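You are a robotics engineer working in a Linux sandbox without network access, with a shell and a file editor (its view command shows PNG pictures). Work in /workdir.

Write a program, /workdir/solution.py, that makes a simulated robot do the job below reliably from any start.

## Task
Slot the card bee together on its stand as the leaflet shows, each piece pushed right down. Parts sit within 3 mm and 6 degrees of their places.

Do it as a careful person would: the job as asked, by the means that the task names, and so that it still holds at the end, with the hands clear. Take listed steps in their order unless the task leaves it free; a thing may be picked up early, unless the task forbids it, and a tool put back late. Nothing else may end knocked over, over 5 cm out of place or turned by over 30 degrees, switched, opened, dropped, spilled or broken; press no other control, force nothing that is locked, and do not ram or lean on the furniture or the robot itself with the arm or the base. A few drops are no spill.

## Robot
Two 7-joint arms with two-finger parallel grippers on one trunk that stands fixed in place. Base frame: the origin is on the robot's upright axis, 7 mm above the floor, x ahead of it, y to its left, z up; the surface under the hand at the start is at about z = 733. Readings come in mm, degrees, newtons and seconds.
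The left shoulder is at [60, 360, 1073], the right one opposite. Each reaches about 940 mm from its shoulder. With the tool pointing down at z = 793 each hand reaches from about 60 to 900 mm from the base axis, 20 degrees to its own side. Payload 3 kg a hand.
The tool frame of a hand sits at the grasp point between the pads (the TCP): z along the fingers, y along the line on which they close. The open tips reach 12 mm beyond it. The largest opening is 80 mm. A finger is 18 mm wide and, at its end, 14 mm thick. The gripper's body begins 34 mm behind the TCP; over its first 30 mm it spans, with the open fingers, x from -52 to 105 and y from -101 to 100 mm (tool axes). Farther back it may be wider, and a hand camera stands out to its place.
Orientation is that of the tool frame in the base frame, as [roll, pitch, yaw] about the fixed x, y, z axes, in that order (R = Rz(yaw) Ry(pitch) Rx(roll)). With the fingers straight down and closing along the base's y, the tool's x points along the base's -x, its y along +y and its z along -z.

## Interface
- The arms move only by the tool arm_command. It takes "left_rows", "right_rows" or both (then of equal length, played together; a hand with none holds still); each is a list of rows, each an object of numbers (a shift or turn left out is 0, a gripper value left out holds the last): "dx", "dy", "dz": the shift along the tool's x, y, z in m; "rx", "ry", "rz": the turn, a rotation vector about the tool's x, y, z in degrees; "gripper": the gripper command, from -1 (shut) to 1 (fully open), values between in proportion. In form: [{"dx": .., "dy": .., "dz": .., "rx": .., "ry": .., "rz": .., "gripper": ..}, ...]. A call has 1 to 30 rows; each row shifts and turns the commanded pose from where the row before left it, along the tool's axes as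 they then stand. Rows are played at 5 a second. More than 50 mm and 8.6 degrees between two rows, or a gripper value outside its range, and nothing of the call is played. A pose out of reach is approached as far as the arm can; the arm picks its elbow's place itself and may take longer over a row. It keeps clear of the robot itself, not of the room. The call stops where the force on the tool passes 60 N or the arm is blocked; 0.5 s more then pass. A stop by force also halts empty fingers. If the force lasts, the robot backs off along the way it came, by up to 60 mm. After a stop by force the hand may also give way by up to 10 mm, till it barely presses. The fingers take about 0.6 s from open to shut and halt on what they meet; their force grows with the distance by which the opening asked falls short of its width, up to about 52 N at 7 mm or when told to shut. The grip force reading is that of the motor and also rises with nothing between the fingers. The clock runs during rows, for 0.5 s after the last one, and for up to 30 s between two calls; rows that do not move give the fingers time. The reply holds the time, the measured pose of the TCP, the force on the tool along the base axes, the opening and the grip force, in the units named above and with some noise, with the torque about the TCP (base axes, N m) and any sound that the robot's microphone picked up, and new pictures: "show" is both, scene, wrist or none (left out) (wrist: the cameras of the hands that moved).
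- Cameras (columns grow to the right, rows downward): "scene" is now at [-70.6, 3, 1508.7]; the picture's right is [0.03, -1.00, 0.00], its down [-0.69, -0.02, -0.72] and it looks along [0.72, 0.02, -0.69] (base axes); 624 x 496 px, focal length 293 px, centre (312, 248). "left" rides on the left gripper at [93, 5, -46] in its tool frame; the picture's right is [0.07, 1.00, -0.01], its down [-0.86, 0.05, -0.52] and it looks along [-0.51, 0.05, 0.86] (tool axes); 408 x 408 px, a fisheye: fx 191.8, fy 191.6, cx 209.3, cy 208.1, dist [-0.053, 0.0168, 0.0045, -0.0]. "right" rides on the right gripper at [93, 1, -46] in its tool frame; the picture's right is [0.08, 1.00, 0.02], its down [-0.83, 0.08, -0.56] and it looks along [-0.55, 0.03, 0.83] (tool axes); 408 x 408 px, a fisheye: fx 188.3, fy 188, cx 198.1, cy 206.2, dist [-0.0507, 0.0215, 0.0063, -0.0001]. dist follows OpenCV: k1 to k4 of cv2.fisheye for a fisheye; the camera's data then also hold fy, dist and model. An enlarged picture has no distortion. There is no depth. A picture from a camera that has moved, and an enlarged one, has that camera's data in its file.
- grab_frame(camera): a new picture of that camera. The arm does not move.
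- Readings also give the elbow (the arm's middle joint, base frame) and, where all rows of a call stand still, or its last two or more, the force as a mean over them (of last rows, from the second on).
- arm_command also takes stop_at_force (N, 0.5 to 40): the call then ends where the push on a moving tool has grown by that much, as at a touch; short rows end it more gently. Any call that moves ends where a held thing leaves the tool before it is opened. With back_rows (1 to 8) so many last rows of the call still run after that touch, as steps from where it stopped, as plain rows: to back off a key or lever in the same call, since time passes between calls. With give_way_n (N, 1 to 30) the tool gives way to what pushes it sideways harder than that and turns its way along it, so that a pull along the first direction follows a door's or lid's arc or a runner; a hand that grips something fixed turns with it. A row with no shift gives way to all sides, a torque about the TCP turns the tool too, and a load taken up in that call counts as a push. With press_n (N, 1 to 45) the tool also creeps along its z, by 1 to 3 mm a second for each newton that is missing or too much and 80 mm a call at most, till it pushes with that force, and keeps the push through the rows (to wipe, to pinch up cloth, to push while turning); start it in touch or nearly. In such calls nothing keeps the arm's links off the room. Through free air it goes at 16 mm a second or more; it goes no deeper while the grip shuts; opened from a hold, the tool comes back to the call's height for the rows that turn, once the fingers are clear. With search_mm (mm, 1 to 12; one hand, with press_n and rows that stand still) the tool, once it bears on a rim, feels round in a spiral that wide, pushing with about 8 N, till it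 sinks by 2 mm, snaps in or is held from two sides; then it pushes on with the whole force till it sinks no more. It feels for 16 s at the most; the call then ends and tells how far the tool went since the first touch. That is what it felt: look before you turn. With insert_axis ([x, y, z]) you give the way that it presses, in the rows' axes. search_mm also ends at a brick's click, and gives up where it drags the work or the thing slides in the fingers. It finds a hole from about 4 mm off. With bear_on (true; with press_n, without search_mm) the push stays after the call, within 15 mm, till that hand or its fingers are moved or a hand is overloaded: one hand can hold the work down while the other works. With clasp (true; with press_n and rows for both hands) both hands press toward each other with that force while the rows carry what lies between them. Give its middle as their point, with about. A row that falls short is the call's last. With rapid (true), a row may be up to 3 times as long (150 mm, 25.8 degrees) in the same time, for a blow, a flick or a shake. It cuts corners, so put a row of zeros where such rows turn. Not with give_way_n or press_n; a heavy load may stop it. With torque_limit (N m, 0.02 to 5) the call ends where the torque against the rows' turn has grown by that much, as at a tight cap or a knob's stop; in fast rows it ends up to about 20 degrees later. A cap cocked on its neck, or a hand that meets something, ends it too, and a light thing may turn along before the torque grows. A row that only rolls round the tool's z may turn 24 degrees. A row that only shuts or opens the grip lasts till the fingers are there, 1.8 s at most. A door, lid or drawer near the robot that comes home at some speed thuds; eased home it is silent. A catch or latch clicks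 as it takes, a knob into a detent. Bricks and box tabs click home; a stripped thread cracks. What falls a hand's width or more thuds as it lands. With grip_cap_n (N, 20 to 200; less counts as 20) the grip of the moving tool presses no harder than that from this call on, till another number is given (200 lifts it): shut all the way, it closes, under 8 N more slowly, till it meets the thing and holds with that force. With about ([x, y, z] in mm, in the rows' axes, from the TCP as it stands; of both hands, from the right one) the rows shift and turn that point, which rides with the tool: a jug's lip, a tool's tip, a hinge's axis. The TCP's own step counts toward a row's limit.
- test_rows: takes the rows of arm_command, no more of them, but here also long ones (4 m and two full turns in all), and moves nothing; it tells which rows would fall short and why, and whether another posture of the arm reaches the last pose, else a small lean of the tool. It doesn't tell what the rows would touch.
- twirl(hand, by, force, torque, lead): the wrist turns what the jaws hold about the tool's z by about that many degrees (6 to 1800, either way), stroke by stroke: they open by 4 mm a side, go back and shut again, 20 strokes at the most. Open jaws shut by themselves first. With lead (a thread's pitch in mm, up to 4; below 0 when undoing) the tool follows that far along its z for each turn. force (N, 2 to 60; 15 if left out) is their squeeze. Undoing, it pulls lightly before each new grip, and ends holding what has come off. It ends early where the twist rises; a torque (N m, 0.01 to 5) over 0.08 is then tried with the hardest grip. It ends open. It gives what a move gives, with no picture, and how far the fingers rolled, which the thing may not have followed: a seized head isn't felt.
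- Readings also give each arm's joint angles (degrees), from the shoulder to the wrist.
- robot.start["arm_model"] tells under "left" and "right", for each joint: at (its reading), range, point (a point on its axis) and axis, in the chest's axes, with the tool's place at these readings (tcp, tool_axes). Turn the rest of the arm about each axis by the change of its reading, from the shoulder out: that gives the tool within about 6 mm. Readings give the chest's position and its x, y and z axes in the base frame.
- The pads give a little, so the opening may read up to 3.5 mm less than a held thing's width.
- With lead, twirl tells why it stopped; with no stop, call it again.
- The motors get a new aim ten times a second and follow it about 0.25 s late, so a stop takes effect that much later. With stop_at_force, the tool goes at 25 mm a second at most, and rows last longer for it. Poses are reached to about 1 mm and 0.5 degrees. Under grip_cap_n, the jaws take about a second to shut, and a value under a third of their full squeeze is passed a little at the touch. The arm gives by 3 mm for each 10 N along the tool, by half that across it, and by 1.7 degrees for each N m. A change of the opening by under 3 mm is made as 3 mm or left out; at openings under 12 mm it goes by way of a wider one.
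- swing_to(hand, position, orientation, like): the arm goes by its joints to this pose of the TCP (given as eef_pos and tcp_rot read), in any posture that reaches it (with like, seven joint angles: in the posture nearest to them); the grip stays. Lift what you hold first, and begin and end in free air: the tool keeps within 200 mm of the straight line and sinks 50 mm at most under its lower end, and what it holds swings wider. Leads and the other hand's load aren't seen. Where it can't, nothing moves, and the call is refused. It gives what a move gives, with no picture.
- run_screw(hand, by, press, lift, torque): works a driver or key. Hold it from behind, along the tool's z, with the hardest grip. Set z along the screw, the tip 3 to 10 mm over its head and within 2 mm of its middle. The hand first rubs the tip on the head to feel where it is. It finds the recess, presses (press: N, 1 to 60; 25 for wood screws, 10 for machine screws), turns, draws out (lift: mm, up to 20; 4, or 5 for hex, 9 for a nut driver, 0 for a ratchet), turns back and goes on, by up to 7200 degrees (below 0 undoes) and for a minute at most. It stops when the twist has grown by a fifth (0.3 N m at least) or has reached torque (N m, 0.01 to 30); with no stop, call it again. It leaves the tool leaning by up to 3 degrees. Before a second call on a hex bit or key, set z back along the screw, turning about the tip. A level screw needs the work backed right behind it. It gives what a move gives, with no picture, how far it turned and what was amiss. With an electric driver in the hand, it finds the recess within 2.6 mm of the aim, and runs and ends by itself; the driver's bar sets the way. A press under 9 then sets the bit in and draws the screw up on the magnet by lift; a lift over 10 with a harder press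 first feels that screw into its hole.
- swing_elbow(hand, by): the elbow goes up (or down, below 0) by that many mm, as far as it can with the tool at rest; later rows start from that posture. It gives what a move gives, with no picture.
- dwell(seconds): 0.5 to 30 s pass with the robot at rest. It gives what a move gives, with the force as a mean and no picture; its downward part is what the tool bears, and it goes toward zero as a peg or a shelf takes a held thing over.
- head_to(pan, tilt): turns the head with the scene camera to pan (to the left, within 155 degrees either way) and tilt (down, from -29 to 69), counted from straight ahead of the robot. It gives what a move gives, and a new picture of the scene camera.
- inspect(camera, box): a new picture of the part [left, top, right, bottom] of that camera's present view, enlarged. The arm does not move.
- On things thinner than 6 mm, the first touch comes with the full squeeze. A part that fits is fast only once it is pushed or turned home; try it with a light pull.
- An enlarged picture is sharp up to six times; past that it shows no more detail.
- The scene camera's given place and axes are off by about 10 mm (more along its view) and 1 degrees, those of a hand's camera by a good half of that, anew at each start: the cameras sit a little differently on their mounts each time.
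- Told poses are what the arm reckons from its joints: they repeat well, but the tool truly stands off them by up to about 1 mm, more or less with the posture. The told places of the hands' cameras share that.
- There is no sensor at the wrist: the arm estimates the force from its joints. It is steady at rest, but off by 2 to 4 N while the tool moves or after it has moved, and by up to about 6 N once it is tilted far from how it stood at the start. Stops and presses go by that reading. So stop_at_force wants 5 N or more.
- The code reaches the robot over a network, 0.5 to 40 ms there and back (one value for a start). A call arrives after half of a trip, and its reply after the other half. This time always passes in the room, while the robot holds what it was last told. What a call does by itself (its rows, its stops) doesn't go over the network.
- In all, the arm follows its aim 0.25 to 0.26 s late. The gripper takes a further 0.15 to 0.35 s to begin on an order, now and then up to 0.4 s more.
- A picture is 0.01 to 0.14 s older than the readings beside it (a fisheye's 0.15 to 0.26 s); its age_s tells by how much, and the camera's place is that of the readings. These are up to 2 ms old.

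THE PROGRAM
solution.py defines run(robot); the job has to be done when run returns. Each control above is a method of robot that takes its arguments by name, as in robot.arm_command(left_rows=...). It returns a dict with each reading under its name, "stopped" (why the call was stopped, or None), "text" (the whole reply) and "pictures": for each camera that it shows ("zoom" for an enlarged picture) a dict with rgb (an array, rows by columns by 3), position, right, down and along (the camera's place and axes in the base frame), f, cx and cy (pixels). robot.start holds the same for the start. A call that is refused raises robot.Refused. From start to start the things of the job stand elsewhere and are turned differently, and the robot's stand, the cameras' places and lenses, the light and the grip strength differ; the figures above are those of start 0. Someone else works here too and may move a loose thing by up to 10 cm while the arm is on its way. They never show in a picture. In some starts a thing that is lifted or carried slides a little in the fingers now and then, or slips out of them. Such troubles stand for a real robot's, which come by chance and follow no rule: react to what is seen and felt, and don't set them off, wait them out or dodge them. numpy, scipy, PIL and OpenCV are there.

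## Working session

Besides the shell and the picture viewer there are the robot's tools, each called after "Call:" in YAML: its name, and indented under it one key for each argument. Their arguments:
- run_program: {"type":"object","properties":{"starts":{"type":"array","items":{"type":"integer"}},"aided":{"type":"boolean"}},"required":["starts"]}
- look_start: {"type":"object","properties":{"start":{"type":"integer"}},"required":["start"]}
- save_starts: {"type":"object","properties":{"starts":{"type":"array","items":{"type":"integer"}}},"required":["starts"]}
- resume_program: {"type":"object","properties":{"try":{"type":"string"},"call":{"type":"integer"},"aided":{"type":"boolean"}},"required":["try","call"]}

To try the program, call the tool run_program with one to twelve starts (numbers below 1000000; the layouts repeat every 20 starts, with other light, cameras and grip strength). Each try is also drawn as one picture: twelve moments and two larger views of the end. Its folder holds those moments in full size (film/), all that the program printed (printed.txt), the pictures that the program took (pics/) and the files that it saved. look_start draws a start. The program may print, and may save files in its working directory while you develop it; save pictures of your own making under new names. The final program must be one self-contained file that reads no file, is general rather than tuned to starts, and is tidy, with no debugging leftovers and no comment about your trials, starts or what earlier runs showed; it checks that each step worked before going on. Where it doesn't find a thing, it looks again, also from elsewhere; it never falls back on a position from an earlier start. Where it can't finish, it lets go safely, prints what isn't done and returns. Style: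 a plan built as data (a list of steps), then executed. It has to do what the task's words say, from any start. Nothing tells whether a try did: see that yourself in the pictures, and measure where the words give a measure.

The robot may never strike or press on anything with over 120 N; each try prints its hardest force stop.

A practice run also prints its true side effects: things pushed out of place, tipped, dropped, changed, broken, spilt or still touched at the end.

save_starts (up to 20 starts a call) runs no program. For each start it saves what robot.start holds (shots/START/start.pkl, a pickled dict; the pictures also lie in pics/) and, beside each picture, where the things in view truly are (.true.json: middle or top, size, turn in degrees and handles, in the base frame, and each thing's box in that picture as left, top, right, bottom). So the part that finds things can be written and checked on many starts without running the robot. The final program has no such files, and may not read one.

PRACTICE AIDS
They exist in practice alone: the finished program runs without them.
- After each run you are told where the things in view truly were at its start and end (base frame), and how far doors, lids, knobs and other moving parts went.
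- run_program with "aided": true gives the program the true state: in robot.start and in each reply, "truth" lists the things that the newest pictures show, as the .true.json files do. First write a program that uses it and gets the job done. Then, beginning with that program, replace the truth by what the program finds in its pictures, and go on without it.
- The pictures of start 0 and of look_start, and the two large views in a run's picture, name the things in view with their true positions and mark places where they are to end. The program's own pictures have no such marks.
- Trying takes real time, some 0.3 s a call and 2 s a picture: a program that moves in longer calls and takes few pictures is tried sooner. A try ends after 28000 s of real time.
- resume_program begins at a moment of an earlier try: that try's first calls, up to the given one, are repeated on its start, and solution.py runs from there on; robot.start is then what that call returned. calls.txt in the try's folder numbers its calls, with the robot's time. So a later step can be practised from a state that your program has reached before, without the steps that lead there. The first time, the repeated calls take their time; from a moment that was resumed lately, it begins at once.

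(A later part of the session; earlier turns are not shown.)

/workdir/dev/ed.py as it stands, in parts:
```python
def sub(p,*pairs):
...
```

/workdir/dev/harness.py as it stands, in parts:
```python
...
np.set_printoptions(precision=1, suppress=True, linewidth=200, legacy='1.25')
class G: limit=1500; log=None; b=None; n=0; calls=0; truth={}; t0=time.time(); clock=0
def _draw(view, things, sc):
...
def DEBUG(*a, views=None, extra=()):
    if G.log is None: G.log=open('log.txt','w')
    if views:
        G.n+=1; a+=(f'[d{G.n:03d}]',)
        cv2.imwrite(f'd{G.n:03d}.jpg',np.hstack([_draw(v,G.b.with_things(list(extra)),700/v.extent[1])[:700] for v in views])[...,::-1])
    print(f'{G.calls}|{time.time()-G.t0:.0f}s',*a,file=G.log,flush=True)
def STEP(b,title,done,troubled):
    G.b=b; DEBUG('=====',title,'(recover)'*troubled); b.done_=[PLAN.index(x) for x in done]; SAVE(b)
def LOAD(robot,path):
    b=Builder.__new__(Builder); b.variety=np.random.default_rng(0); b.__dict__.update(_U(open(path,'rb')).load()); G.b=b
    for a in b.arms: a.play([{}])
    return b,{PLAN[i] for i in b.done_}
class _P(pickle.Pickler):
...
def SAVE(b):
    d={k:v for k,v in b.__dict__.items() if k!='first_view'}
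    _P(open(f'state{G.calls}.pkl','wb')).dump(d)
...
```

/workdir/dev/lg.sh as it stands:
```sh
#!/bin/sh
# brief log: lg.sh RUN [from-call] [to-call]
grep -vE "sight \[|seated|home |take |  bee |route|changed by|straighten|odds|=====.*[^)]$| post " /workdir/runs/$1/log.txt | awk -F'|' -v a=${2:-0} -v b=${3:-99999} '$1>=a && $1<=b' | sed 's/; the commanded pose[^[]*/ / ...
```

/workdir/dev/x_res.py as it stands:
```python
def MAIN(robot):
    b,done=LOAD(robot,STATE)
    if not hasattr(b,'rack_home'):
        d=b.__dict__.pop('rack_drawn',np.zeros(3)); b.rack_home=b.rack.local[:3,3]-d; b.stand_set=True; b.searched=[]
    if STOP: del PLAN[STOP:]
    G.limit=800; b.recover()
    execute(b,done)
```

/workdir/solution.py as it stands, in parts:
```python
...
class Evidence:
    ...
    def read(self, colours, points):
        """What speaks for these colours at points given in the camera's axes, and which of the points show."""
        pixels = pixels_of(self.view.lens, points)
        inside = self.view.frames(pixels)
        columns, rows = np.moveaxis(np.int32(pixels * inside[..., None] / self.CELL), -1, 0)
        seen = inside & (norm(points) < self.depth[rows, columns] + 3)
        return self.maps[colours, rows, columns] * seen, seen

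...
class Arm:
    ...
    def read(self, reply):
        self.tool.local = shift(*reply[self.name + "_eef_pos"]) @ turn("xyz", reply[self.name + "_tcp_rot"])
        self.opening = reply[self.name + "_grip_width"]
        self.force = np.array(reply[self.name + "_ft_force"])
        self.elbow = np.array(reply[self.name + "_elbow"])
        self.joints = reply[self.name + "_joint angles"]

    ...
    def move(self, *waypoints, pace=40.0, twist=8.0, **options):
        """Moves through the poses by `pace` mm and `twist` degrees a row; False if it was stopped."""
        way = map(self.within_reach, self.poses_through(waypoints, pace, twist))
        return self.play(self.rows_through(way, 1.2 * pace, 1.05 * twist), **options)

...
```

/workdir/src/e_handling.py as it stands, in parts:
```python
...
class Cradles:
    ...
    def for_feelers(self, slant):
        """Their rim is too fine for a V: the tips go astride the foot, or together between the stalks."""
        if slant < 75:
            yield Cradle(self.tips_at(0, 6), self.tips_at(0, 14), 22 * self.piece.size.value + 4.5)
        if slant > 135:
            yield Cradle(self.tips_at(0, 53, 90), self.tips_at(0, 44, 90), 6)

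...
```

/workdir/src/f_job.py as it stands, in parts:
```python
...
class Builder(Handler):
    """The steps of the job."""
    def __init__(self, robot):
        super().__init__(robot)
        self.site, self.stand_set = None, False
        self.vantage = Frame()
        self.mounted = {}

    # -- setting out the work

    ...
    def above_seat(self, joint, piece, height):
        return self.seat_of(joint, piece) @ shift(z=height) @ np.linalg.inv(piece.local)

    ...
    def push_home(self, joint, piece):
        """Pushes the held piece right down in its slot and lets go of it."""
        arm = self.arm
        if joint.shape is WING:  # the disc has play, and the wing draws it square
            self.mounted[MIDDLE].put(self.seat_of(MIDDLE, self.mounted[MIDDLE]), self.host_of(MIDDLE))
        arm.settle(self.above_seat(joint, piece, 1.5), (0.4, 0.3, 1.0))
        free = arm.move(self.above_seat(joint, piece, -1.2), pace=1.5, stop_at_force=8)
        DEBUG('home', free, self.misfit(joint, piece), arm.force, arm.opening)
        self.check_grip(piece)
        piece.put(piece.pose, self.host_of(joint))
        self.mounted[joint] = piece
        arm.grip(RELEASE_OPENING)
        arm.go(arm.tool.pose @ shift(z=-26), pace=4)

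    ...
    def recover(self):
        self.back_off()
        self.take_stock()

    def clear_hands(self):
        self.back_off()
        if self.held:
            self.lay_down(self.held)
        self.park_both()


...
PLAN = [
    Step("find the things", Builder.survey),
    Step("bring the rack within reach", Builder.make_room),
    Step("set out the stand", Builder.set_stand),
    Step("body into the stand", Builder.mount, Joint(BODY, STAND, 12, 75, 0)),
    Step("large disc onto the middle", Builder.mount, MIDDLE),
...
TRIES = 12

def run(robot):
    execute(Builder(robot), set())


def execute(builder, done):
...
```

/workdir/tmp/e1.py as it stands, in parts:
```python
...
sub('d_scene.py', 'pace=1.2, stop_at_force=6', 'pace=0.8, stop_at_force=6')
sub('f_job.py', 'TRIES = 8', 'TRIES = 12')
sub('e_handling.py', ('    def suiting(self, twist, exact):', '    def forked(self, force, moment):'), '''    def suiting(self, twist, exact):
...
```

```bash
cd /workdir && export OMP_NUM_THREADS=1 && sed -i 's/self.tips_at(0, 6), self.tips_at(0, 14)/self.tips_at(0, 7), self.tips_at(0, 20)/' src/e_handling.py && sed -n 1,32p src/a_geometry.py && sed -n 123,460p src/d_scene.py | grep -v DEBUG
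```

```text
"""Slots the card bee together on its stand, in the order of the leaflet.

The left arm builds; the right one sets out the stand and lends its camera as a second eye.
Every thing is found by fitting a model of its outline to the pictures. Cards are only ever held
by their faces: one that has fallen flat is slid over the table's edge and taken from there.
Lengths are in mm and angles in degrees; a pose is a 4 x 4 matrix. The job is the list PLAN at
the end of this file.
"""
import contextlib
import itertools
from collections import Counter, namedtuple

import cv2
import numpy as np
from scipy.linalg import expm, logm
from scipy.ndimage import gaussian_filter
from scipy.sparse.csgraph import dijkstra
from scipy.spatial.transform import Rotation


class Trouble(Exception):
    """A step did not work out."""


# ---------------------------------------------------------------------------- poses

UP = np.array([0.0, 0.0, 1.0])


def shift(x=0.0, y=0.0, z=0.0):
    pose = np.eye(4)
    pose[:3, 3] = x, y, z

    def look_round(self, target, radius):
        """Views of a place from the head, and from two sides by the nearer hand."""
        arm = self.helper if self.held else min(self.arms, key=lambda arm: arm.distance_to(target))
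        headings = [heading for heading in range(60, 301, 10) if arm.reaches(self.lookout(arm, target, heading, 320))]
        views, middle = [self.look(None, target, radius)], 180 + next(self.swerves)
        for wish in (middle + 40 * arm.side, middle - 40 * arm.side)[:len(headings)]:
            views.append(self.look_from(arm, target, min(headings, key=lambda one: abs(one - wish)), 320, radius))
        self.park(arm)
        return views

    # -- fitting

    def fit(self, parts, views, free, reach, tries=200):
        fit(list(itertools.product(parts, views)), free, self.with_things(parts), reach, tries)

    def belief(self, part, views):
        """From 0 to 1: how well the views bear out the part's edges and colours, and if a loose piece can rest so."""
        things = self.with_things([part])
        belief = agreement(part, views, things) * min(1.0, colour_share(part, views, things) / 0.75)
        if part in self.pieces and part.parent is self.table and (part.shape is not BODY or part.pose[2, 2] < 0.9):
            gap = self.clearance(part.skin, [np.eye(4)], self.others(part) + [self.slab])[0]
            belief *= np.interp(gap, (-7, -2.5, 4, 10), (0.3, 1, 1, 0.7))
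        return belief

    def try_poses(self, part, views, poses, spread, tries=400):
        """Fits the part from each pose and keeps the best result; returns the belief in it."""
        results = []
        for pose in poses:
            part.put(pose, part.parent)
            self.fit([part], views, {part: np.multiply(spread, 0.6)}, 1.5 * max(spread[:3]), tries)
            results.append((self.belief(part, views), part.local))
        belief, part.local = max(results, key=lambda result: result[0])
        return belief

    def evidence_for(self, part, views):
        return [Evidence(view, part, self.others(part) + [self.slab] * (part in self.pieces)) for view in views]

    def find(self, part, views, guesses, spread, count=3):
        """Leaves the part where it is or puts it near a guess, as the views bear out best; returns the belief in it."""
        poses = search(part, self.evidence_for(part, views), guesses, spread, count)
        return self.try_poses(part, views, [part.pose, *poses], spread)

    def find_turn(self, piece, views, spread):
        """Tries a disc every way round in its plane, since only its slots and its flat tell."""
        angles = range(0, 360, 15) if piece.shape in (LARGE_DISC, YELLOW_DISC, SMALL_DISC) else (0, -12, 12)
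        self.try_poses(piece, views, [piece.pose @ turn("y", angle) for angle in angles], spread + (0, 0, 0, 0, 5, 0), 40)
        return self.try_poses(piece, views, [piece.pose], spread)

    # -- the first survey

    def sight_pads(self, arm):
        """Learns how a hand's camera sits from its pictures of the finger pads."""
        mount, sights, results = self.cameras[arm].mount, [], []
        for opening, aims in ((12, [0]), (80, [-45, 45])):
            arm.grip(opening)
            arm.play([{}])
            pads = [Part(PAD, local=finger.pose) for finger in arm.parts[:2]]
            for aim in moved(arm.tool.pose, [(4, y, 0) for y in aims]):
                view = self.look(arm, aim, 27)
                view.hands = pads
                sights += [(pad, view) for pad in pads if norm(pad.middle - aim) < 27]
        for guess in itertools.product((-5, 5), range(-14, 15, 4), (-14, 0, 14)):
            mount.local = shift(*guess)
            for share in (0.7, 0.3):
                fit(sights, {mount: share * MOUNT_ERROR}, [], 12 * share, 100)
            results.append((np.mean([agreement(pad, [view], []) for pad, view in sights]), mount.local))
        merit, mount.local = max(results, key=lambda result: result[0])
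        if merit < 0.35:
            raise Trouble(f"the {arm.name} hand's camera does not make out its fingers")
        return sights

    def spot_rack_and_stand(self):
        """Finds both roughly, in one wide picture of the table."""
        view = self.look(None, moved(self.table.pose, (620, -40, 0)), 480)
        for part, headings in ((self.rack, range(-140, -39, 10)), (self.stand, range(-170, 0, 20))):
            guesses = self.table.pose @ table_poses(range(420, 880, 15), range(-520, 520, 15), headings)
            part.put(search(part, self.evidence_for(part, [view]), guesses, 10 * ON_TABLE, 1)[0], self.table)
            if colour_share(part, [view], self.things) < 0.4:
                raise Trouble(f"the {part.shape.name} was not found")
            self.things.append(part)
        if self.stand.pose[1, 0] > 0:  # the stand is the same from both ends; the tail goes right, as in the leaflet
            self.stand.local = self.stand.local @ turn("z", 180)
        return view

    def measure_stand(self, views):
        """Fits the stand, and with it the table's height and the size of the kit."""
        guesses = scatter(self.stand.pose, (50, 40, 16, 0, 0, 15), 20000)
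        evidence = [Evidence(view, self.stand, []) for view in views]
        pose = search(self.stand, evidence, guesses, (4, 4, 4, 0, 0, 3), 1)[0]
        self.table.local = shift(z=pose[2, 3])
        self.stand.put(pose, self.table)
        for share in (1.0, 0.3):
            self.fit([self.stand], views, {self.stand: 3 * share * ON_TABLE, self.table: (0, 0, 4 * share, 0, 0, 0),
                                           self.size: 0.05 * share, **{view.stance: 2 * ARM_ERROR for view in views}},
                     12 * share, 2000)
        if self.belief(self.stand, views) < SEEN:
            raise Trouble("the stand was not found")

    def align_scene_camera(self, wide, views, spotted):
        """Learns how the scene camera sits from the rack and the stand, which the hands have measured."""
        mount = self.cameras[None].mount
        error = (self.rack.place + self.stand.place) / 2 - spotted
        mount.local = mount.local @ shift(*error @ wide.pose[:3, :3])
        self.fit([self.rack, self.stand], [wide], {mount: (6, 6, 25, 0, 0, 1.2)}, 30, 3000)
        self.fit([self.rack, self.stand], views, {mount: (10, 10, 10, 0.6, 0.6, 0.6)}, 10, 300)

    def find_standing(self, piece, views):
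        """Fits a piece that stands upright in or beside its holder; returns the belief in it."""
        shape, x, y, _, across = STOCK[self.pieces.index(piece)]
        foot = shape.skin[shape.skin[:, 2] < shape.low[2] + 1].mean(axis=0)
        holder = self.rack.pose @ shift(*np.multiply((x, y, 8), self.size.value)) @ turn("z", 90 * across)
        guesses = holder @ table_poses((-7, 7), (-13, -8, 0, 8, 13), (-9, 9)) @ shift(*-foot * self.size.value)
        self.try_poses(piece, views, guesses, (6, 4, 0.5, 1, 1, 8), 200)
        return self.try_poses(piece, views, [piece.pose], (2.5, 2.5, 0.5, 2, 1, 4))

    def find_table_edge(self, view, ends, inward, slides, turns=(0,)):
        """Slides the table's outline till the line between `ends` lies where the top first gives way."""
        steps = np.array([[*np.multiply(inward, slide), 0, 0, angle] for slide in slides for angle in turns])
        poses, line = self.slab.pose @ poses_from(steps), np.linspace(*ends, 40)

        def merits(poses):
            inner, outer = (swept(poses, line + np.multiply(inward, offset)) for offset in (3, -3))
            seen = view.shows(outer.reshape(-1, 3), self.things + view.hands).reshape(len(poses), -1)
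            inner, outer = view.pixels(inner), view.pixels(outer)
            change = norm(np.log((sample(view.image, inner) + 1) / (sample(view.image, outer) + 1)))
            return (np.minimum(change, 0.12) * seen * (view.colour_at(TABLE, inner) > 0.45)).sum(1) / (seen.sum(1) + 4)

        merit = batchwise(merits, poses, 500)
        plain = merit > 0.75 * merit.max()
        depth = steps[:, :3] @ inward
        self.slab.put(poses[np.argmax(merit * (depth > depth[plain].max() - 6))], self.table)

    def find_table(self, front_view, side_view):
        self.slab.local = np.eye(4)
        self.find_table_edge(front_view, ((0, -250, 0), (0, 250, 0)), (1, 0, 0), range(150, 480, 2),
                             np.arange(-15, 15, 0.25))
        self.find_table_edge(side_view, ((20, 0, 0), (600, 0, 0)), (0, -1, 0), range(-1000, -400, 2))

    def fit_all(self, sights, hand_views, height_spread):
        """Fits the things, their size and the cameras' mounts together."""
        for view in hand_views:
            view.stance.local = np.eye(4)
        fit(sights, {self.table: (0, 0, height_spread, 0, 0, 0), self.size: 0.01,
                     **{thing: (1, 1, 1, 1, 0.5, 1) if thing in self.pieces else ON_TABLE for thing in self.things},
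                     **{camera.mount: MOUNT_ERROR / 2 for camera in self.cameras.values()},
                     **{view.stance: ARM_ERROR for view in hand_views}}, self.things, 4, 1)

    def feel_table(self):
        """Measures the table's height by a light touch near the rack."""
        spots = self.table_spots()
        spots = spots[(self.inland(spots) > 50) & (self.off_work(spots) > 130) & (self.arm.distance_to(spots) > 350)]
        if len(spots):
            pose = pressing(spots[np.argmin(norm(spots - self.rack.outside((-80, -120, 0))))], 180, 0)
            self.travel(self.arm, pose @ shift(z=-100))
            height = self.touch_down(self.arm, pose)
            if height is not None:
                self.table.local = shift(z=height + PAD_GIVE) @ self.table.local

    def survey(self):
        """Finds the table, the rack, the stand and the pieces, and learns how the cameras sit."""
        left, right = self.arms
        self.things, self.size.value, swerve = [], 1.0, next(self.swerves)
        self.cameras = {owner: Camera() for owner in self.cameras}
        self.slab.local = shift(390, 600)
        self.park_both()
        self.scene_lens = self.robot.head_to(pan=0, tilt=48)["pictures"]["scene"]
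        wide = self.spot_rack_and_stand()
        spotted = (self.rack.place + self.stand.place) / 2
        rack_aim, stand_aim = self.rack.place + 30 * UP, self.stand.place + 15 * UP
        scene_views = [self.look(None, rack_aim, 170), self.look(None, stand_aim, 100)]
        table_views = [self.look(None, moved(self.table.pose, aim), 260) for aim in ((320, 0, 0), (560, 720, 0))]
        pad_sights = self.sight_pads(left) + self.sight_pads(right)
        rack_views = [self.look_from(left, rack_aim, 145 + swerve / 2, 350, 210)]
        self.park(left)
        rack_views.append(self.look_from(right, rack_aim, 220 + swerve / 2, 350, 210))
        stand_views = [self.look_from(right, stand_aim, heading + swerve, 310, 115) for heading in (170, 255)]

        self.measure_stand(stand_views)
        self.find(self.rack, rack_views, scatter(self.rack.pose, (60, 60, 0, 0, 0, 60), 20000), 6 * ON_TABLE, 2)
        self.fit([self.rack], rack_views, {self.rack: 2 * ON_TABLE, self.size: 0.01,
                                           **{view.stance: 2 * ARM_ERROR for view in rack_views}}, 6, 500)
        self.align_scene_camera(wide, scene_views, spotted)
        rack_views.append(scene_views[0])
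        for piece in self.pieces:
            if self.find_standing(piece, rack_views) > SEEN:
                self.things.append(piece)
        stock = self.things[2:]
        hand_views = rack_views[:2] + stand_views
        sights = [*pad_sights, *itertools.product([self.rack, self.stand], hand_views + scene_views),
                  *itertools.product(stock, rack_views)]
        self.fit_all(sights, hand_views, 2)
        self.find_table(*table_views)
        self.feel_table()
        self.fit_all(sights, hand_views, 0)
        sights = [(self.rack, view) for view in rack_views] + [(self.stand, view) for view in stand_views + scene_views[1:]]
        if min(self.belief(part, [view]) for part, view in sights) < 0.45:
            raise Trouble("the views of the rack and the stand do not agree")
        self.things = [thing for thing in self.things if thing not in stock or self.belief(thing, rack_views) > SEEN]
        self.rack_home = self.rack.local[:3, 3]
        for camera in self.cameras.values():
            camera.tint_range = (0.03, 0.06, 0.7)

    # -- finding things again

    def lose(self, piece):
        piece.put(piece.pose, self.table)
        self.things.remove(piece)

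    def refind(self, base):
        """Finds the rack or the stand again, and checks which pieces are still in place on it."""
        riders, radius = self.riders(base), norm(base.shape.high) + 35
        view = self.look(None, base.place + 30 * UP, radius + 110)
        self.fit(riders, [view], {base: 4 * ON_TABLE}, 12, 600)
        if self.belief(base, [view]) < SURE:
            self.find(base, [view], scatter(base.pose, (140, 140, 0, 0, 0, 60), 20000), 8 * ON_TABLE, 2)
        views = self.look_round(base.place + 40 * UP, radius)
        self.fit(riders, views, {base: 3 * ON_TABLE, **{view.stance: 2 * ARM_ERROR for view in views}}, 8, 600)
        pieces = [piece for piece in riders if piece is not base]
        poses = {piece: piece.pose for piece in pieces if piece.parent is base}
        self.fit([base], views, {base: 2 * ON_TABLE}, 6, 300)
        if self.belief(base, views) < SEEN:
            raise Trouble(f"the {base.shape.name} was not found again")
        for piece, pose in poses.items():
            piece.put(pose, base)
        if pieces:
            self.fit(pieces, views, {piece: PLAY for piece in pieces}, 2, 1)
        for piece in pieces:
            if self.belief(piece, views) < SURE and self.riders(piece) == [piece]:
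                self.fit([piece], views, {piece: 3 * PLAY}, 6, 400)
        for piece in [piece for piece in pieces if self.belief(piece, views) < (0.4 if base is self.stand else 0.62)]:
            self.lose(piece)
        return views

    def whereabouts(self, piece, views):
        """The places within reach where a lost piece may be, the likeliest first."""
        grid = moved(self.table.pose, np.moveaxis(np.mgrid[200:900:8, -800:900:8, 3:160:8], 0, -1))
        traces = traces_in(self.evidence_for(piece, views), grid)
        odds = gaussian_filter(traces, (1.5, 1.5, 0.7)) - gaussian_filter(traces, (6, 6, 0.7))
        odds *= (self.inland(grid) > 0) & (np.minimum(*(arm.distance_to(grid) for arm in self.arms)) < REACH + 20)
        odds *= (grid[..., 2] < self.table.place[2] + 80) | (self.off_bee(grid) < 10)
        odds /= 1 + norm((grid - piece.middle)[..., :2]) / 300
        for place in self.searched:
            odds[norm(grid - place) < 50] /= 2
        while odds.max() > 0:
            place = grid[np.unravel_index(np.argmax(odds), odds.shape)]
            yield place
            odds[norm(grid - place) < 70] = 0

    def pin_down(self, piece, views, place):
        """Fits a piece that is somewhere about a place, however it lies; returns the belief in it."""
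        radius, evidence = piece.shape.radius, self.evidence_for(piece, views)
        grid = scatter(shift(*place), (radius, radius, 50, 0, 0, 0), 60000)[:, :3, 3]
        weights = traces_in(evidence, grid) ** 2 + 1e-12
        middles = [scatter(shift(*np.average(grid, 0, weights)), (span, span, 8, 0, 0, 0), 12000) for span in (6, radius / 2)]
        spun, turned = scatter(np.eye(4), (0, 0, 0, 0, 0, 180), 3000), scatter(np.eye(4), (0, 0, 0, 150, 150, 150), 18000)
        turns = np.vstack([turned[::2], spun @ turn("x", 90), spun @ turn("x", -90), turned[1::2]])
        anyhow = np.vstack([np.vstack(middles) @ turns, np.vstack(middles) @ turns[::-1]])
        sunk = scatter(shift(z=-40), (10, 10, 40, 0, 0, 0), 5000) @ scatter(piece.pose, (0, 0, 0, 12, 12, 12), 5000)
        guesses = np.vstack([sunk, anyhow @ shift(*-piece.shape.middle * self.size.value)])
        if self.find(piece, views, guesses, 4 * ANYHOW, 5) < SURE:
            self.try_poses(piece, views, [piece.pose, *shortlist(piece, evidence, guesses, 30)], 6 * ANYHOW, 200)
        return self.find_turn(piece, views, 2 * ANYHOW)

    def lay_flat(self, piece):
        """Puts the model of a piece flat on the table."""
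        level = about(piece.middle, turn_onto(piece.upper_normal, UP))
        piece.put(shift(z=self.table.place[2] + CARD / 2 - piece.middle[2]) @ level @ piece.pose, self.table)

    def seek(self, piece, views):
        """Looks for a lost piece: closely, where its colour shows in the views given and where it was last."""
        piece.put(piece.pose, self.table)
        last, below = piece.local, np.r_[piece.middle[:2], self.table.place[2] + 20]
        places = list(itertools.islice(self.whereabouts(piece, views), 3))
        if all(norm(place - below) > 50 for place in places):
            places.insert(1, below)
        for place in places:
            close = self.look_round(place, piece.shape.radius + 55)
            self.fit(self.things, close, {view.stance: 2 * ARM_ERROR for view in close}, 5)
            belief = max(self.pin_down(piece, close, place), self.belief(piece, close[-2:]))
            if belief > 0.6:
                piece.put(piece.pose, self.table if self.off_rack(piece.middle) > 0 else self.rack)
                if piece.skin[:, 2].max() < self.table.place[2] + 7.5:
                    self.lay_flat(piece)
                self.things.append(piece)
                return
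            piece.local = last
            self.searched.append(place)

    def take_stock(self):
        """Finds everything again, since a mishap may have moved any of it."""
        self.park_both()
        if self.held:
            self.refind(self.stand)
            return
        self.arm.grip(80)
        self.park(self.arm)
        views = self.refind(self.stand) + self.refind(self.rack)
        for piece in self.pieces:
            if piece.parent is self.table and piece in self.things:
                self.lose(piece)
        lost = [piece for piece in self.pieces if piece not in self.things]
        if lost:
            views += [self.look(None, moved(self.table.pose, (560, y, 0)), 340) for y in (400, -250)]
            views.append(self.look(self.arm, moved(self.table.pose, (480, 580, 0)), 400))
        for piece in lost:
            self.seek(piece, views)

    # -- room to move

    def clearance(self, points, poses, things, enough=12.0):
        """For each pose, the least distance from the things to the points when these are carried there."""
        least, points = np.full(len(poses), float(enough)), swept(poses, points)
        low, high = points.min(axis=(0, 1)), points.max(axis=(0, 1))
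        for thing in things:
            if norm(np.clip(thing.middle, low, high) - thing.middle) > 1.2 * thing.shape.radius + enough:
                continue
            local = thing.inside(points)
            near = ((local > thing.shape.low - enough) & (local < thing.shape.high + enough)).all(axis=-1)
            np.minimum.at(least, np.nonzero(near)[0], thing.shape.distance(local[near]) * thing.size.value)
        return least

    def hand_clearance(self, poses, opening, things):
        first, second, palm = hand_parts(np.eye(4), opening)
        return np.minimum(self.clearance(np.vstack([first.skin, second.skin])[::2], poses, things),
                          self.clearance(palm.skin, poses, things + [self.slab], 16) - 4)

    def is_clear(self, poses, load, things, needed):
        """At which of the tool poses the hand and the points of its load keep far enough from the things."""
        return ((self.clearance(load, poses, things) > needed)
                & (self.hand_clearance(poses, 2 * CARD, things) > np.maximum(needed - 1.5, 0)))
```

```bash
cd /workdir && export OMP_NUM_THREADS=1 && cat > tmp/e3.py <<'EOF'
import sys; sys.path.insert(0,'dev')
from ed import sub
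sub('f_job.py', ('def run(robot):', ''), '''def execute(plan, builder):
    """Works through the plan and returns the steps that are left undone.

    After a mishap everything is found again, and a piece that has come out of its place is mounted anew."""
    failures, troubled = Counter(), False
    while True:
        undone = [step for step in plan if not builder.has_done(step)]
        if not undone or failures[undone[0]] >= TRIES:
            return undone
        step = undone[0]
        try:
            STEP(builder, step.title, builder.done, troubled)
            if troubled and builder.done:
                builder.recover()
            else:
                builder.do(step)
            troubled = False
        except Exception as trouble:  # a refused call, or a fit with no result, is a mishap like any other
            print(f"{step.title}: {trouble}")
            DEBUG('TROUBLE', trouble if isinstance(trouble, Trouble) else traceback.format_exc())
            failures[step] += 1
            troubled = True


def run(robot):
    builder = Builder(robot)
    undone = execute(PLAN, builder)
    if undone:
        print("Not done:", "; ".join(step.title for step in undone[:-1] or undone))
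        try:
            builder.clear_hands()
        except (Trouble, robot.Refused) as trouble:
            print("The hands could not be cleared:", trouble)
''', '''        self.mounted = {}

''', '''        self.mounted, self.done = {}, set()

    def do(self, step):
        step.action(self, *filter(None, [step.joint]))
        self.done.add(step)

    def has_done(self, step):
        return step in self.done and (step.joint is None or step.joint in self.mounted)

''', '''        free = arm.move(self.above_seat(joint, piece, -1.2)''', '''        arm.move(self.above_seat(joint, piece, -1.2)''', "DEBUG('home', free, ", "DEBUG('home', ")
sub('a_geometry.py', ('The left arm builds;', 'Lengths are in mm'), '''The left arm builds. The right one sets out the stand, lends its camera as a second eye, and holds
the rack down where a piece is wedged on it. If the rack is slid to make room, it is slid back.
Every thing is found by fitting a model of its outline to the pictures. Cards are only ever held
by their faces: one that has fallen flat is slid over the table's edge and taken from there.

''')
sub('/workdir/dev/harness.py', "if k!='first_view'", "if k!='done'", "    return b,{PLAN[i] for i in b.done_}", "    b.done={PLAN[i] for i in b.done_}\n    return b,b.done", "limit=1500", "limit=2200")
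sub('/workdir/dev/x_res.py', 'execute(b,done)', 'print(len(execute(PLAN,b)),"steps left")')
EOF
python tmp/e3.py && cat > dev/final.py <<'EOF'
"""clean build"""
import glob, re, sys
text=''.join(open(f).read() for f in sorted(glob.glob('/workdir/src/?_*.py')))
lines=[l for l in text.split('\n') if not re.match(r'\s*(DEBUG|STEP)\(',l) and not l.endswith('# DEBUG')]
out='\n'.join(lines); assert 'DEBUG' not in out
compile(out,'solution.py','exec')
open(sys.argv[1],'w').write(out)
print(len(lines),'lines;',sum(len(l)>120 for l in lines),'over 120')
EOF
python dev/final.py tmp/clean.py; python -m pyflakes tmp/clean.py 2>&1 | head; sh dev/mk.sh
```

```text
python3.13: No module named pyflakesTraceback (most recent call last):
  File "/workdir/dev/final.py", line 6, in <module>
    compile(out,'solution.py','exec')
    ~~~~~~~^^^^^^^^^^^^^^^^^^^^^^^^^^
  File "solution.py", line 2254
    if piece is not self.held and self.is_in_slot(joint, piece):
        ^^
IndentationError: expected an indented block after 'for' statement on line 2253
```

Call:
run_program:
  starts: [700,703,705,706,711,712,713,714,716,717]

```text
start 700: the program ran to its end; ended at 733 s after 500 calls; force stops 0; side effects: none; picture: runs/051_start700/film.png
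truly, at the start (base frame, mm): bee stand middle [772.0, -199.0, 748.0], turned -87.0 degrees; card bee body middle [773.0, 155.0, 782.0], turned -80.0 degrees; small black card disc middle [597.0, 191.0, 764.0], turned 106.0 degrees; yellow card disc middle [620.0, 110.0, 770.0], turned 106.0 degrees; large black card disc middle [608.0, 150.0, 774.0], turned 106.0 degrees; yellow card disc middle [643.0, 28.0, 770.0], turned 106.0 degrees; small black card disc middle [638.0, 57.0, 764.0], turned 113.0 degrees; card wing middle [690.0, 198.0, 779.0], turned -74.0 degrees; card wing middle [711.0, 121.0, 779.0], turned -74.0 degrees; card feeler piece middle [717.0, 16.0, 770.0], turned -79.0 degrees; bee parts rack middle [679.0, 112.0, 744.0], turned -74.0 degrees
truly, at the end (base frame, mm): bee stand middle [493.0, -194.0, 748.0], turned -65.0 degrees; card bee body middle [493.0, -193.0, 788.0], turned -65.0 degrees; small black card disc middle [479.0, -163.0, 805.0], turned -65.0 degrees; yellow card disc middle [489.0, -183.0, 806.0], turned -65.0 degrees; large black card disc middle [498.0, -204.0, 806.0], turned 115.0 degrees; yellow card disc middle [508.0, -224.0, 806.0], turned -65.0 degrees; small black card disc middle [517.0, -245.0, 805.0], turned -65.0 degrees; card wing middle [512.0, -197.0, 851.0], turned -65.0 degrees; card wing middle [484.0, -210.0, 851.0], turned -65.0 degrees; card feeler piece middle [463.0, -129.0, 833.0], turned 114.0 degrees
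set out the stand: the stand's block is not between the fingers

start 703: the program ran to its end; ended at 611 s after 443 calls; force stops 0; side effects: none; picture: runs/051_start703/film.png
truly, at the start (base frame, mm): bee stand middle [666.0, -46.0, 747.0], turned -93.0 degrees; card bee body middle [720.0, 213.0, 782.0], turned -92.0 degrees; small black card disc middle [572.0, 315.0, 763.0], turned 99.0 degrees; yellow card disc middle [582.0, 218.0, 770.0], turned 92.0 degrees; large black card disc middle [579.0, 250.0, 773.0], turned 84.0 degrees; yellow card disc middle [585.0, 141.0, 770.0], turned 87.0 degrees; small black card disc middle [587.0, 165.0, 763.0], turned 97.0 degrees; card wing middle [673.0, 289.0, 779.0], turned -88.0 degrees; card wing middle [676.0, 207.0, 779.0], turned -88.0 degrees; card feeler piece middle [655.0, 92.0, 769.0], turned 92.0 degrees; bee parts rack middle [642.0, 206.0, 743.0], turned -88.0 degrees
truly, at the end (base frame, mm): bee stand middle [532.0, -151.0, 747.0], turned -65.0 degrees; card bee body middle [531.0, -150.0, 787.0], turned -65.0 degrees; small black card disc middle [517.0, -120.0, 805.0], turned -65.0 degrees; yellow card disc middle [527.0, -141.0, 806.0], turned 115.0 degrees; large black card disc middle [537.0, -162.0, 806.0], turned 116.0 degrees; yellow card disc middle [546.0, -183.0, 806.0], turned 115.0 degrees; small black card disc middle [556.0, -203.0, 805.0], turned 115.0 degrees; card wing middle [551.0, -155.0, 852.0], turned -64.0 degrees; card wing middle [523.0, -169.0, 852.0], turned -64.0 degrees; card feeler piece middle [500.0, -85.0, 834.0], turned 115.0 degrees

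start 705: the program ran to its end; ended at 604 s after 432 calls; force stops 0; side effects: none; picture: runs/051_start705/film.png
truly, at the start (base frame, mm): bee stand middle [646.0, -96.0, 747.0], turned -96.0 degrees; card bee body middle [696.0, 231.0, 780.0], turned -76.0 degrees; small black card disc middle [542.0, 269.0, 762.0], turned 89.0 degrees; yellow card disc middle [554.0, 200.0, 769.0], turned 104.0 degrees; large black card disc middle [544.0, 241.0, 772.0], turned 104.0 degrees; yellow card disc middle [582.0, 108.0, 769.0], turned 99.0 degrees; small black card disc middle [570.0, 148.0, 762.0], turned 98.0 degrees; card wing middle [626.0, 285.0, 777.0], turned -76.0 degrees; card wing middle [644.0, 208.0, 777.0], turned -76.0 degrees; card feeler piece middle [654.0, 107.0, 768.0], turned 108.0 degrees; bee leaflet middle [907.0, 16.0, 864.0], turned -87.0 degrees; bee parts rack middle [613.0, 200.0, 743.0], turned -76.0 degrees; crimper frame middle [835.0, -132.0, 1412.0], turned -86.0 degrees
truly, at the end (base frame, mm): bee stand middle [502.0, -181.0, 747.0], turned -65.0 degrees; card bee body middle [501.0, -180.0, 786.0], turned -65.0 degrees; small black card disc middle [487.0, -151.0, 803.0], turned 115.0 degrees; yellow card disc middle [497.0, -171.0, 804.0], turned -65.0 degrees; large black card disc middle [506.0, -191.0, 804.0], turned 113.0 degrees; yellow card disc middle [515.0, -211.0, 804.0], turned -65.0 degrees; small black card disc middle [524.0, -231.0, 803.0], turned 115.0 degrees; card wing middle [520.0, -185.0, 848.0], turned -69.0 degrees; card wing middle [492.0, -197.0, 848.0], turned -67.0 degrees; card feeler piece middle [472.0, -117.0, 830.0], turned -65.0 degrees

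start 706: the program ran to its end; ended at 1255 s after 799 calls; force stops 1, the hardest at 60 N; side effects: none; picture: runs/051_start706/film.png
truly, at the start (base frame, mm): bee stand middle [757.0, -151.0, 753.0], turned -99.0 degrees; card bee body middle [847.0, 178.0, 789.0], turned -79.0 degrees; small black card disc middle [661.0, 232.0, 770.0], turned 105.0 degrees; yellow card disc middle [684.0, 144.0, 776.0], turned 105.0 degrees; large black card disc middle [664.0, 198.0, 780.0], turned 109.0 degrees; yellow card disc middle [707.0, 57.0, 776.0], turned 105.0 degrees; small black card disc middle [695.0, 100.0, 770.0], turned 105.0 degrees; card wing middle [760.0, 237.0, 786.0], turned -75.0 degrees; card wing middle [782.0, 154.0, 786.0], turned -75.0 degrees; card feeler piece middle [787.0, 33.0, 776.0], turned -75.0 degrees; top plate middle [887.0, -408.0, 1380.0], turned -94.0 degrees; crimper frame middle [937.0, -214.0, 1414.0], turned -94.0 degrees
truly, at the end (base frame, mm): bee stand middle [602.0, -73.0, 753.0], turned -65.0 degrees; card bee body middle [602.0, -72.0, 795.0], turned -65.0 degrees; small black card disc middle [587.0, -41.0, 814.0], turned 115.0 degrees; yellow card disc middle [618.0, -106.0, 814.0], turned -66.0 degrees; large black card disc middle [607.0, -84.0, 815.0], turned 112.0 degrees; yellow card disc middle [597.0, -63.0, 814.0], turned 115.0 degrees; small black card disc middle [627.0, -128.0, 814.0], turned 114.0 degrees; card wing middle [622.0, -78.0, 862.0], turned -68.0 degrees; card wing middle [591.0, -90.0, 862.0], turned -68.0 degrees; card feeler piece middle [571.0, -4.0, 843.0], turned 116.0 degrees
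body into the stand: the left arm was stopped on its way
front yellow disc: the left arm was stopped on its way
feelers onto the head: the left arm was stopped on its way

start 711: the program ran to its end; ended at 642 s after 468 calls; force stops 0; side effects: none; picture: runs/051_start711/film.png
truly, at the start (base frame, mm): bee stand middle [672.0, -213.0, 756.0], turned -95.0 degrees; card bee body middle [736.0, 70.0, 790.0], turned -99.0 degrees; small black card disc middle [597.0, 170.0, 772.0], turned 93.0 degrees; yellow card disc middle [586.0, 97.0, 778.0], turned 81.0 degrees; large black card disc middle [593.0, 140.0, 782.0], turned 81.0 degrees; yellow card disc middle [584.0, 19.0, 778.0], turned 83.0 degrees; small black card disc middle [578.0, 65.0, 772.0], turned 78.0 degrees; card wing middle [690.0, 150.0, 787.0], turned -99.0 degrees; card wing middle [677.0, 68.0, 787.0], turned -99.0 degrees; card feeler piece middle [637.0, -50.0, 778.0], turned 72.0 degrees; bee parts rack middle [644.0, 73.0, 752.0], turned -99.0 degrees; bee leaflet middle [912.0, -143.0, 873.0], turned -94.0 degrees
truly, at the end (base frame, mm): bee stand middle [441.0, -231.0, 756.0], turned -66.0 degrees; card bee body middle [440.0, -230.0, 796.0], turned -65.0 degrees; small black card disc middle [426.0, -199.0, 815.0], turned 115.0 degrees; yellow card disc middle [436.0, -220.0, 815.0], turned 115.0 degrees; large black card disc middle [446.0, -241.0, 815.0], turned 115.0 degrees; yellow card disc middle [455.0, -263.0, 815.0], turned 115.0 degrees; small black card disc middle [465.0, -284.0, 815.0], turned -66.0 degrees; card wing middle [460.0, -234.0, 861.0], turned -65.0 degrees; card wing middle [431.0, -248.0, 861.0], turned -66.0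 degrees; card feeler piece middle [410.0, -164.0, 843.0], turned 114.0 degrees

start 712: the program ran to its end; ended at 741 s after 508 calls; force stops 0; side effects: none; picture: runs/051_start712/film.png
truly, at the start (base frame, mm): bee stand middle [690.0, -244.0, 758.0], turned -112.0 degrees; card bee body middle [796.0, 28.0, 796.0], turned -99.0 degrees; small black card disc middle [648.0, 140.0, 776.0], turned 77.0 degrees; yellow card disc middle [629.0, 49.0, 783.0], turned 80.0 degrees; large black card disc middle [647.0, 114.0, 786.0], turned 77.0 degrees; yellow card disc middle [618.0, -46.0, 783.0], turned 84.0 degrees; small black card disc middle [625.0, 11.0, 776.0], turned -99.0 degrees; card wing middle [745.0, 115.0, 792.0], turned -99.0 degrees; card wing middle [731.0, 26.0, 792.0], turned -99.0 degrees; card feeler piece middle [681.0, -82.0, 782.0], turned 89.0 degrees; bee parts rack middle [694.0, 32.0, 753.0], turned -99.0 degrees; crimper frame middle [908.0, -336.0, 1421.0], turned -91.0 degrees; top plate middle [866.0, -529.0, 1385.0], turned -91.0 degrees
truly, at the end (base frame, mm): bee stand middle [500.0, -172.0, 758.0], turned -65.0 degrees; card bee body middle [500.0, -171.0, 802.0], turned -66.0 degrees; small black card disc middle [484.0, -137.0, 822.0], turned 115.0 degrees; yellow card disc middle [495.0, -160.0, 823.0], turned 114.0 degrees; large black card disc middle [505.0, -184.0, 823.0], turned 117.0 degrees; yellow card disc middle [516.0, -206.0, 823.0], turned 114.0 degrees; small black card disc middle [526.0, -229.0, 822.0], turned -66.0 degrees; card wing middle [520.0, -176.0, 873.0], turned -63.0 degrees; card wing middle [489.0, -191.0, 873.0], turned -63.0 degrees; card feeler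 piece middle [467.0, -99.0, 853.0], turned 114.0 degrees
set out the stand: the stand's block is not between the fingers

start 713: the program ran to its end; ended at 620 s after 442 calls; force stops 0; side effects: none; picture: runs/051_start713/film.png
truly, at the start (base frame, mm): bee stand middle [629.0, -161.0, 747.0], turned -76.0 degrees; card bee body middle [686.0, 142.0, 781.0], turned -78.0 degrees; small black card disc middle [528.0, 175.0, 763.0], turned 110.0 degrees; yellow card disc middle [549.0, 105.0, 769.0], turned 119.0 degrees; large black card disc middle [542.0, 136.0, 773.0], turned 110.0 degrees; yellow card disc middle [585.0, 4.0, 769.0], turned 103.0 degrees; small black card disc middle [565.0, 66.0, 763.0], turned 110.0 degrees; card wing middle [620.0, 189.0, 778.0], turned -70.0 degrees; card wing middle [647.0, 114.0, 778.0], turned -70.0 degrees; card feeler piece middle [656.0, 13.0, 769.0], turned 112.0 degrees; bee parts rack middle [616.0, 103.0, 743.0], turned -70.0 degrees; bee leaflet middle [896.0, -116.0, 865.0], turned -93.0 degrees
truly, at the end (base frame, mm): bee stand middle [452.0, -218.0, 747.0], turned -66.0 degrees; card bee body middle [452.0, -217.0, 786.0], turned -66.0 degrees; small black card disc middle [439.0, -187.0, 804.0], turned -65.0 degrees; yellow card disc middle [448.0, -208.0, 805.0], turned 115.0 degrees; large black card disc middle [457.0, -229.0, 805.0], turned -66.0 degrees; yellow card disc middle [467.0, -249.0, 805.0], turned -66.0 degrees; small black card disc middle [476.0, -269.0, 804.0], turned -65.0 degrees; card wing middle [442.0, -235.0, 849.0], turned -66.0 degrees; card wing middle [472.0, -222.0, 849.0], turned -65.0 degrees; card feeler piece middle [423.0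, -153.0, 832.0], turned -66.0 degrees

start 714: the program ran to its end; ended at 728 s after 492 calls; force stops 0; side effects: none; picture: runs/051_start714/film.png
truly, at the start (base frame, mm): bee stand middle [738.0, -195.0, 761.0], turned -53.0 degrees; card bee body middle [796.0, 79.0, 796.0], turned -90.0 degrees; small black card disc middle [646.0, 152.0, 778.0], turned 96.0 degrees; yellow card disc middle [655.0, 66.0, 784.0], turned 96.0 degrees; large black card disc middle [650.0, 109.0, 787.0], turned 96.0 degrees; yellow card disc middle [663.0, -20.0, 784.0], turned 96.0 degrees; small black card disc middle [649.0, 34.0, 778.0], turned 89.0 degrees; card wing middle [741.0, 142.0, 793.0], turned -84.0 degrees; card wing middle [749.0, 61.0, 793.0], turned -84.0 degrees; card feeler piece middle [736.0, -64.0, 783.0], turned 82.0 degrees; bee parts rack middle [715.0, 58.0, 757.0], turned -84.0 degrees
truly, at the end (base frame, mm): bee stand middle [561.0, -118.0, 761.0], turned -66.0 degrees; card bee body middle [561.0, -117.0, 802.0], turned -66.0 degrees; small black card disc middle [547.0, -87.0, 820.0], turned -66.0 degrees; yellow card disc middle [556.0, -108.0, 820.0], turned 114.0 degrees; large black card disc middle [566.0, -129.0, 820.0], turned 115.0 degrees; yellow card disc middle [575.0, -150.0, 820.0], turned -66.0 degrees; small black card disc middle [585.0, -171.0, 820.0], turned -66.0 degrees; card wing middle [581.0, -122.0, 866.0], turned -66.0 degrees; card wing middle [551.0, -135.0, 866.0], turned -66.0 degrees; card feeler piece middle [531.0, -52.0, 848.0], turned 114.0 degrees

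start 716: the program ran to its end; ended at 812 s after 581 calls; force stops 0; side effects: none; picture: runs/051_start716/film.png
truly, at the start (base frame, mm): bee stand middle [676.0, -115.0, 746.0], turned -70.0 degrees; card bee body middle [744.0, 213.0, 782.0], turned -78.0 degrees; small black card disc middle [580.0, 285.0, 763.0], turned 97.0 degrees; yellow card disc middle [591.0, 186.0, 770.0], turned -78.0 degrees; large black card disc middle [575.0, 238.0, 773.0], turned 97.0 degrees; yellow card disc middle [604.0, 89.0, 770.0], turned 102.0 degrees; small black card disc middle [608.0, 132.0, 763.0], turned 95.0 degrees; card wing middle [671.0, 273.0, 779.0], turned -78.0 degrees; card wing middle [688.0, 191.0, 779.0], turned -78.0 degrees; card feeler piece middle [681.0, 61.0, 769.0], turned 110.0 degrees; bee parts rack middle [654.0, 184.0, 743.0], turned -78.0 degrees
truly, at the end (base frame, mm): bee stand middle [509.0, -168.0, 746.0], turned 117.0 degrees; card bee body middle [509.0, -167.0, 788.0], turned -63.0 degrees; small black card disc middle [493.0, -136.0, 807.0], turned 117.0 degrees; yellow card disc middle [504.0, -157.0, 807.0], turned -63.0 degrees; large black card disc middle [514.0, -178.0, 807.0], turned 116.0 degrees; yellow card disc middle [525.0, -199.0, 807.0], turned 117.0 degrees; small black card disc middle [536.0, -220.0, 807.0], turned 117.0 degrees; card wing middle [529.0, -170.0, 854.0], turned -65.0 degrees; card wing middle [500.0, -185.0, 854.0], turned -64.0 degrees; card feeler piece middle [475.0, -100.0, 835.0], turned -63.0 degrees
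set out the stand: the stand is not where it was
set out the stand: the stand was not found again
set out the stand: the stand was not found again
set out the stand: the stand was not found again
set out the stand: the stand was not found again
set out the stand: the stand was not found again
set out the stand: the stand was not found again
set out the stand: the stand was not found again
far wing: the wing is not where it was

start 717: the program ran to its end; ended at 1349 s after 856 calls; force stops 0; side effects: none; picture: runs/051_start717/film.png
truly, at the start (base frame, mm): bee stand middle [696.0, -200.0, 748.0], turned -112.0 degrees; card bee body middle [870.0, 67.0, 785.0], turned -100.0 degrees; small black card disc middle [728.0, 208.0, 766.0], turned 68.0 degrees; yellow card disc middle [701.0, 105.0, 773.0], turned 76.0 degrees; large black card disc middle [712.0, 150.0, 776.0], turned 76.0 degrees; yellow card disc middle [679.0, 14.0, 773.0], turned 76.0 degrees; small black card disc middle [690.0, 59.0, 766.0], turned 76.0 degrees; card wing middle [816.0, 151.0, 782.0], turned -104.0 degrees; card wing middle [795.0, 65.0, 782.0], turned -104.0 degrees; card feeler piece middle [740.0, -47.0, 772.0], turned 76.0 degrees; bee parts rack middle [760.0, 74.0, 744.0], turned -104.0 degrees
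truly, at the end (base frame, mm): bee stand middle [561.0, -113.0, 748.0], turned -65.0 degrees; card bee body middle [561.0, -112.0, 792.0], turned -65.0 degrees; small black card disc middle [546.0, -79.0, 811.0], turned 115.0 degrees; yellow card disc middle [556.0, -102.0, 812.0], turned 116.0 degrees; large black card disc middle [567.0, -124.0, 812.0], turned 116.0 degrees; yellow card disc middle [577.0, -146.0, 812.0], turned 115.0 degrees; small black card disc middle [587.0, -169.0, 811.0], turned 115.0 degrees; card wing middle [582.0, -116.0, 861.0], turned -63.0 degrees; card wing middle [551.0, -132.0, 861.0], turned -63.0 degrees; card feeler piece middle [528.0, -41.0, 841.0], turned 113.0 degrees
front small disc: the left arm was stopped on its way
rear small disc: the left arm was stopped on its way
rear small disc: the left arm was stopped on its way
```

```bash
cd /workdir && sh dev/lg.sh 051_start716 0 190 | cut -c1-160; sh dev/lg.sh 051_start716 440 600 | grep -v "askew\|drawn\|sink" | cut -c1-160;  echo; sh dev/lg.sh 051_start700 40 125 | cut -c1-160; echo; sh dev/lg.sh 051_start712 40 135| cut -c1-160; echo; grep -B4 -A3 "passed its limit" runs/051_start706/log.txt | sed 's/left joints allow a turn about the tool.s z of//' | cut -c1-330; sed -n 44,62p runs/051_start716/calls.txt | cut -c1-130; ls runs/051_start716/pics | grep png | sed -n 14,50p | tr '\n' ' '
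```

```text
17|39s pads left [ 1.4 -0.4 13.7 -0.2 0.2 -0.4] [0.7, 0.7, 0.7, 0.69, 0.4, 0.33, 0.25, 0.25]
24|75s pads right [ 1.5 0.8 11.6 0.3 0.5 -0. ] [0.62, 0.62, 0.62, 0.62, 0.62, 0.34, 0.28, 0.27]
44|247s felt -0.8798450478283257
44|250s survey [0.85, 0.89, 0.87, 0.82, 0.87, 0.84, 0.88, 0.85, 0.92, 0.84, 0.9] [d001]
62|278s TROUBLE the stand is not where it was
62|278s ===== set out the stand (recover)
77|300s TROUBLE the stand was not found again
77|300s ===== set out the stand (recover)
88|316s TROUBLE the stand was not found again
88|316s ===== set out the stand (recover)
99|332s TROUBLE the stand was not found again
99|332s ===== set out the stand (recover)
110|347s TROUBLE the stand was not found again
110|347s ===== set out the stand (recover)
121|366s TROUBLE the stand was not found again
121|366s ===== set out the stand (recover)
132|384s TROUBLE the stand was not found again
132|384s ===== set out the stand (recover)
142|398s ! arm_command {} right joints allow a turn about the tool's z of: [140, -180.0] heard: thud [496.8, -621.8, 1000.1] [-1.8, 0.2, -1.7] 80.1
143|400s TROUBLE the stand was not found again
143|400s ===== set out the stand (recover)
154|415s refind stand [219.8 -66.4 732.1] [0.78] [d003]
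164|431s refind rack [653. 183.9 732.1] [0.86, 0.82, 0.82, 0.86, 0.84, 0.9, 0.84, 0.95, 0.94, 0.94] [d004]
452|831s inspected [d041]
460|838s TROUBLE the wing is not where it was
460|838s ===== far wing (recover)
479|859s refind stand [ 509.7 -167.4 731.3] [0.86, 0.86, 0.96, 0.96, 0.96, 0.92, 0.93, 0.88] [d043]
489|871s refind rack [652.5 186.7 732.4] [0.88, 0.86, 0.86] [d044]
575|1031s inspected [d056]
581|1039s END k 0.983 z 732.1 slab [202.1 774.1 732.1] 5.8 cpu 137

44|221s felt 1.433474286930391
44|229s survey [0.89, 0.94, 0.83, 0.81, 0.87, 0.8, 0.85, 0.81, 0.87, 0.83, 0.9] [d001]
55|257s TROUBLE the stand's block is not between the fingers
55|257s ===== set out the stand (recover)
69|277s refind stand [ 821.2 -252.9 734.4] [0.96] [d002]
79|291s refind rack [679.6 111.4 734.4] [0.88, 0.81, 0.8, 0.86, 0.78, 0.88, 0.82, 0.85, 0.9, 0.9] [d003]
103|319s askew [ -3.7 107.6 13.8] [-0.1 0.3 6.1] -0.21228039475875565
107|325s drawn [0.6800000071525574, 0.47999998927116394] [d006]
120|351s sink [-0.4 0.2 2.6 0.1 -0.2 -0.1]

44|223s felt -1.31248413986566
44|225s survey [0.85, 0.95, 0.81, 0.8, 0.85, 0.84, 0.89, 0.87, 0.93, 0.89, 0.95] [d001]
54|292s stroke left [586.7 89.2 764.9] 171 20 76 -0.9 [-0.6 -2.7 -5.4] [ 1.6 -3. 13.6]
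68|316s refind rack [672.2 170.1 741.8] [0.84, 0.79, 0.78, 0.84, 0.82, 0.9, 0.85, 0.92, 0.9, 0.94] [d002]
75|326s TROUBLE the stand's block is not between the fingers
75|326s ===== set out the stand (recover)
90|341s refind stand [ 709.9 -187.7 741.8] [0.95] [d003]
100|354s refind rack [672. 170.1 741.8] [0.83, 0.8, 0.79, 0.84, 0.85, 0.92, 0.88, 0.9, 0.82, 0.95] [d004]
125|380s askew [ 2.8 95.6 13.7] [-0. -0.2 0.4] -0.41586173098955853
129|385s drawn [0.75, 0.49000000953674316] [d007]

730|1308s   ! arm_command {'stop_at_force': 35} : [280.0, -140.0] stopped in row 9 (left hand): the force on the tool changed by as much as was asked; the commanded pose now lies on the row's line, as far along as the tool got [615.3, 265.3, 758.4] [0.3, 3.2, 3.2] 76.2
730|1308s stroke left [609.9 285.5 758.8] -169 10 76 -0.4 [ -2.1 150.2  -5.2] [0.3 3.2 3.2]
734|1313s straighten left [33.5, -2.3, -63.8, 131.1, -2.8, 49.7, -28.3] [-14.1, -1.4, -16.5, 131.4, -0.6, 49.7, -30.1]
745|1325s refind rack [717.1 299.8 737.3] [0.93] [d072]
749|1330s   ! arm_command {'stop_at_force': 6} : [280.0, -140.0] stopped in row 15 (left hand): the force on the tool passed its limit at 60 N (the readings are from after the stop); the commanded pose is now the measured one [614.2, 269.8, 760.2] [5.3, 3.7, 1.1] 76.2
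751|1337s stroke left [614.7 270.6 758.8] -168 10 76 1.4 [-1.9 -0.9 -2.8] [-0.8  5.5 13.6]
765|1354s refind rack [747.3 182.8 737.3] [0.92] [d073]
769|1360s   ! arm_command {'stop_at_force': 6} : [290.0, -120.0] stopped in row 18 (left hand): the force on the tool changed by as much as was asked; the commanded pose now lies on the row's line, as far along as the tool got [634.3, 178.7, 758.4] [1.2, 1.6, 2.7] 76.2
44 94.2 s arm_command
45 99.3 s arm_command
46 100.2 s arm_command
47 106.8 s arm_command
48 107.7 s arm_command
49 108.8 s arm_command
50 112.6 s arm_command
51 114.1 s arm_command
52 114.8 s arm_command
53 114.8 s inspect
54 118.3 s arm_command
55 120.1 s arm_command
56 121.2 s arm_command
57 123.7 s arm_command
58 124.8 s arm_command
59 125.9 s arm_command
60 129.0 s arm_command
61 129.9 s arm_command
62 129.9 s inspect
026_zoom.png 027_zoom.png 031_zoom.png 037_zoom.png 041_zoom.png 046_zoom.png 064_zoom.png 075_zoom.png 080_zoom.png 081_zoom.png 086_zoom.png 089_zoom.png 095_zoom.png 096_zoom.png 100_zoom.png 103_zoom.png 108_zoom.png 109_zoom.png 112_zoom.png 116_zoom.png 120_zoom.png 121_zoom.png 125_zoom.png 128_zoom.png 132_zoom.png 133_zoom.png 137_zoom.png 140_zoom.png 145_zoom.png 146_zoom.png 149_zoom.png 153_zoom.png 157_zoom.png 158_zoom.png 162_zoom.png 165_zoom.png 169_zoom.png 
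```

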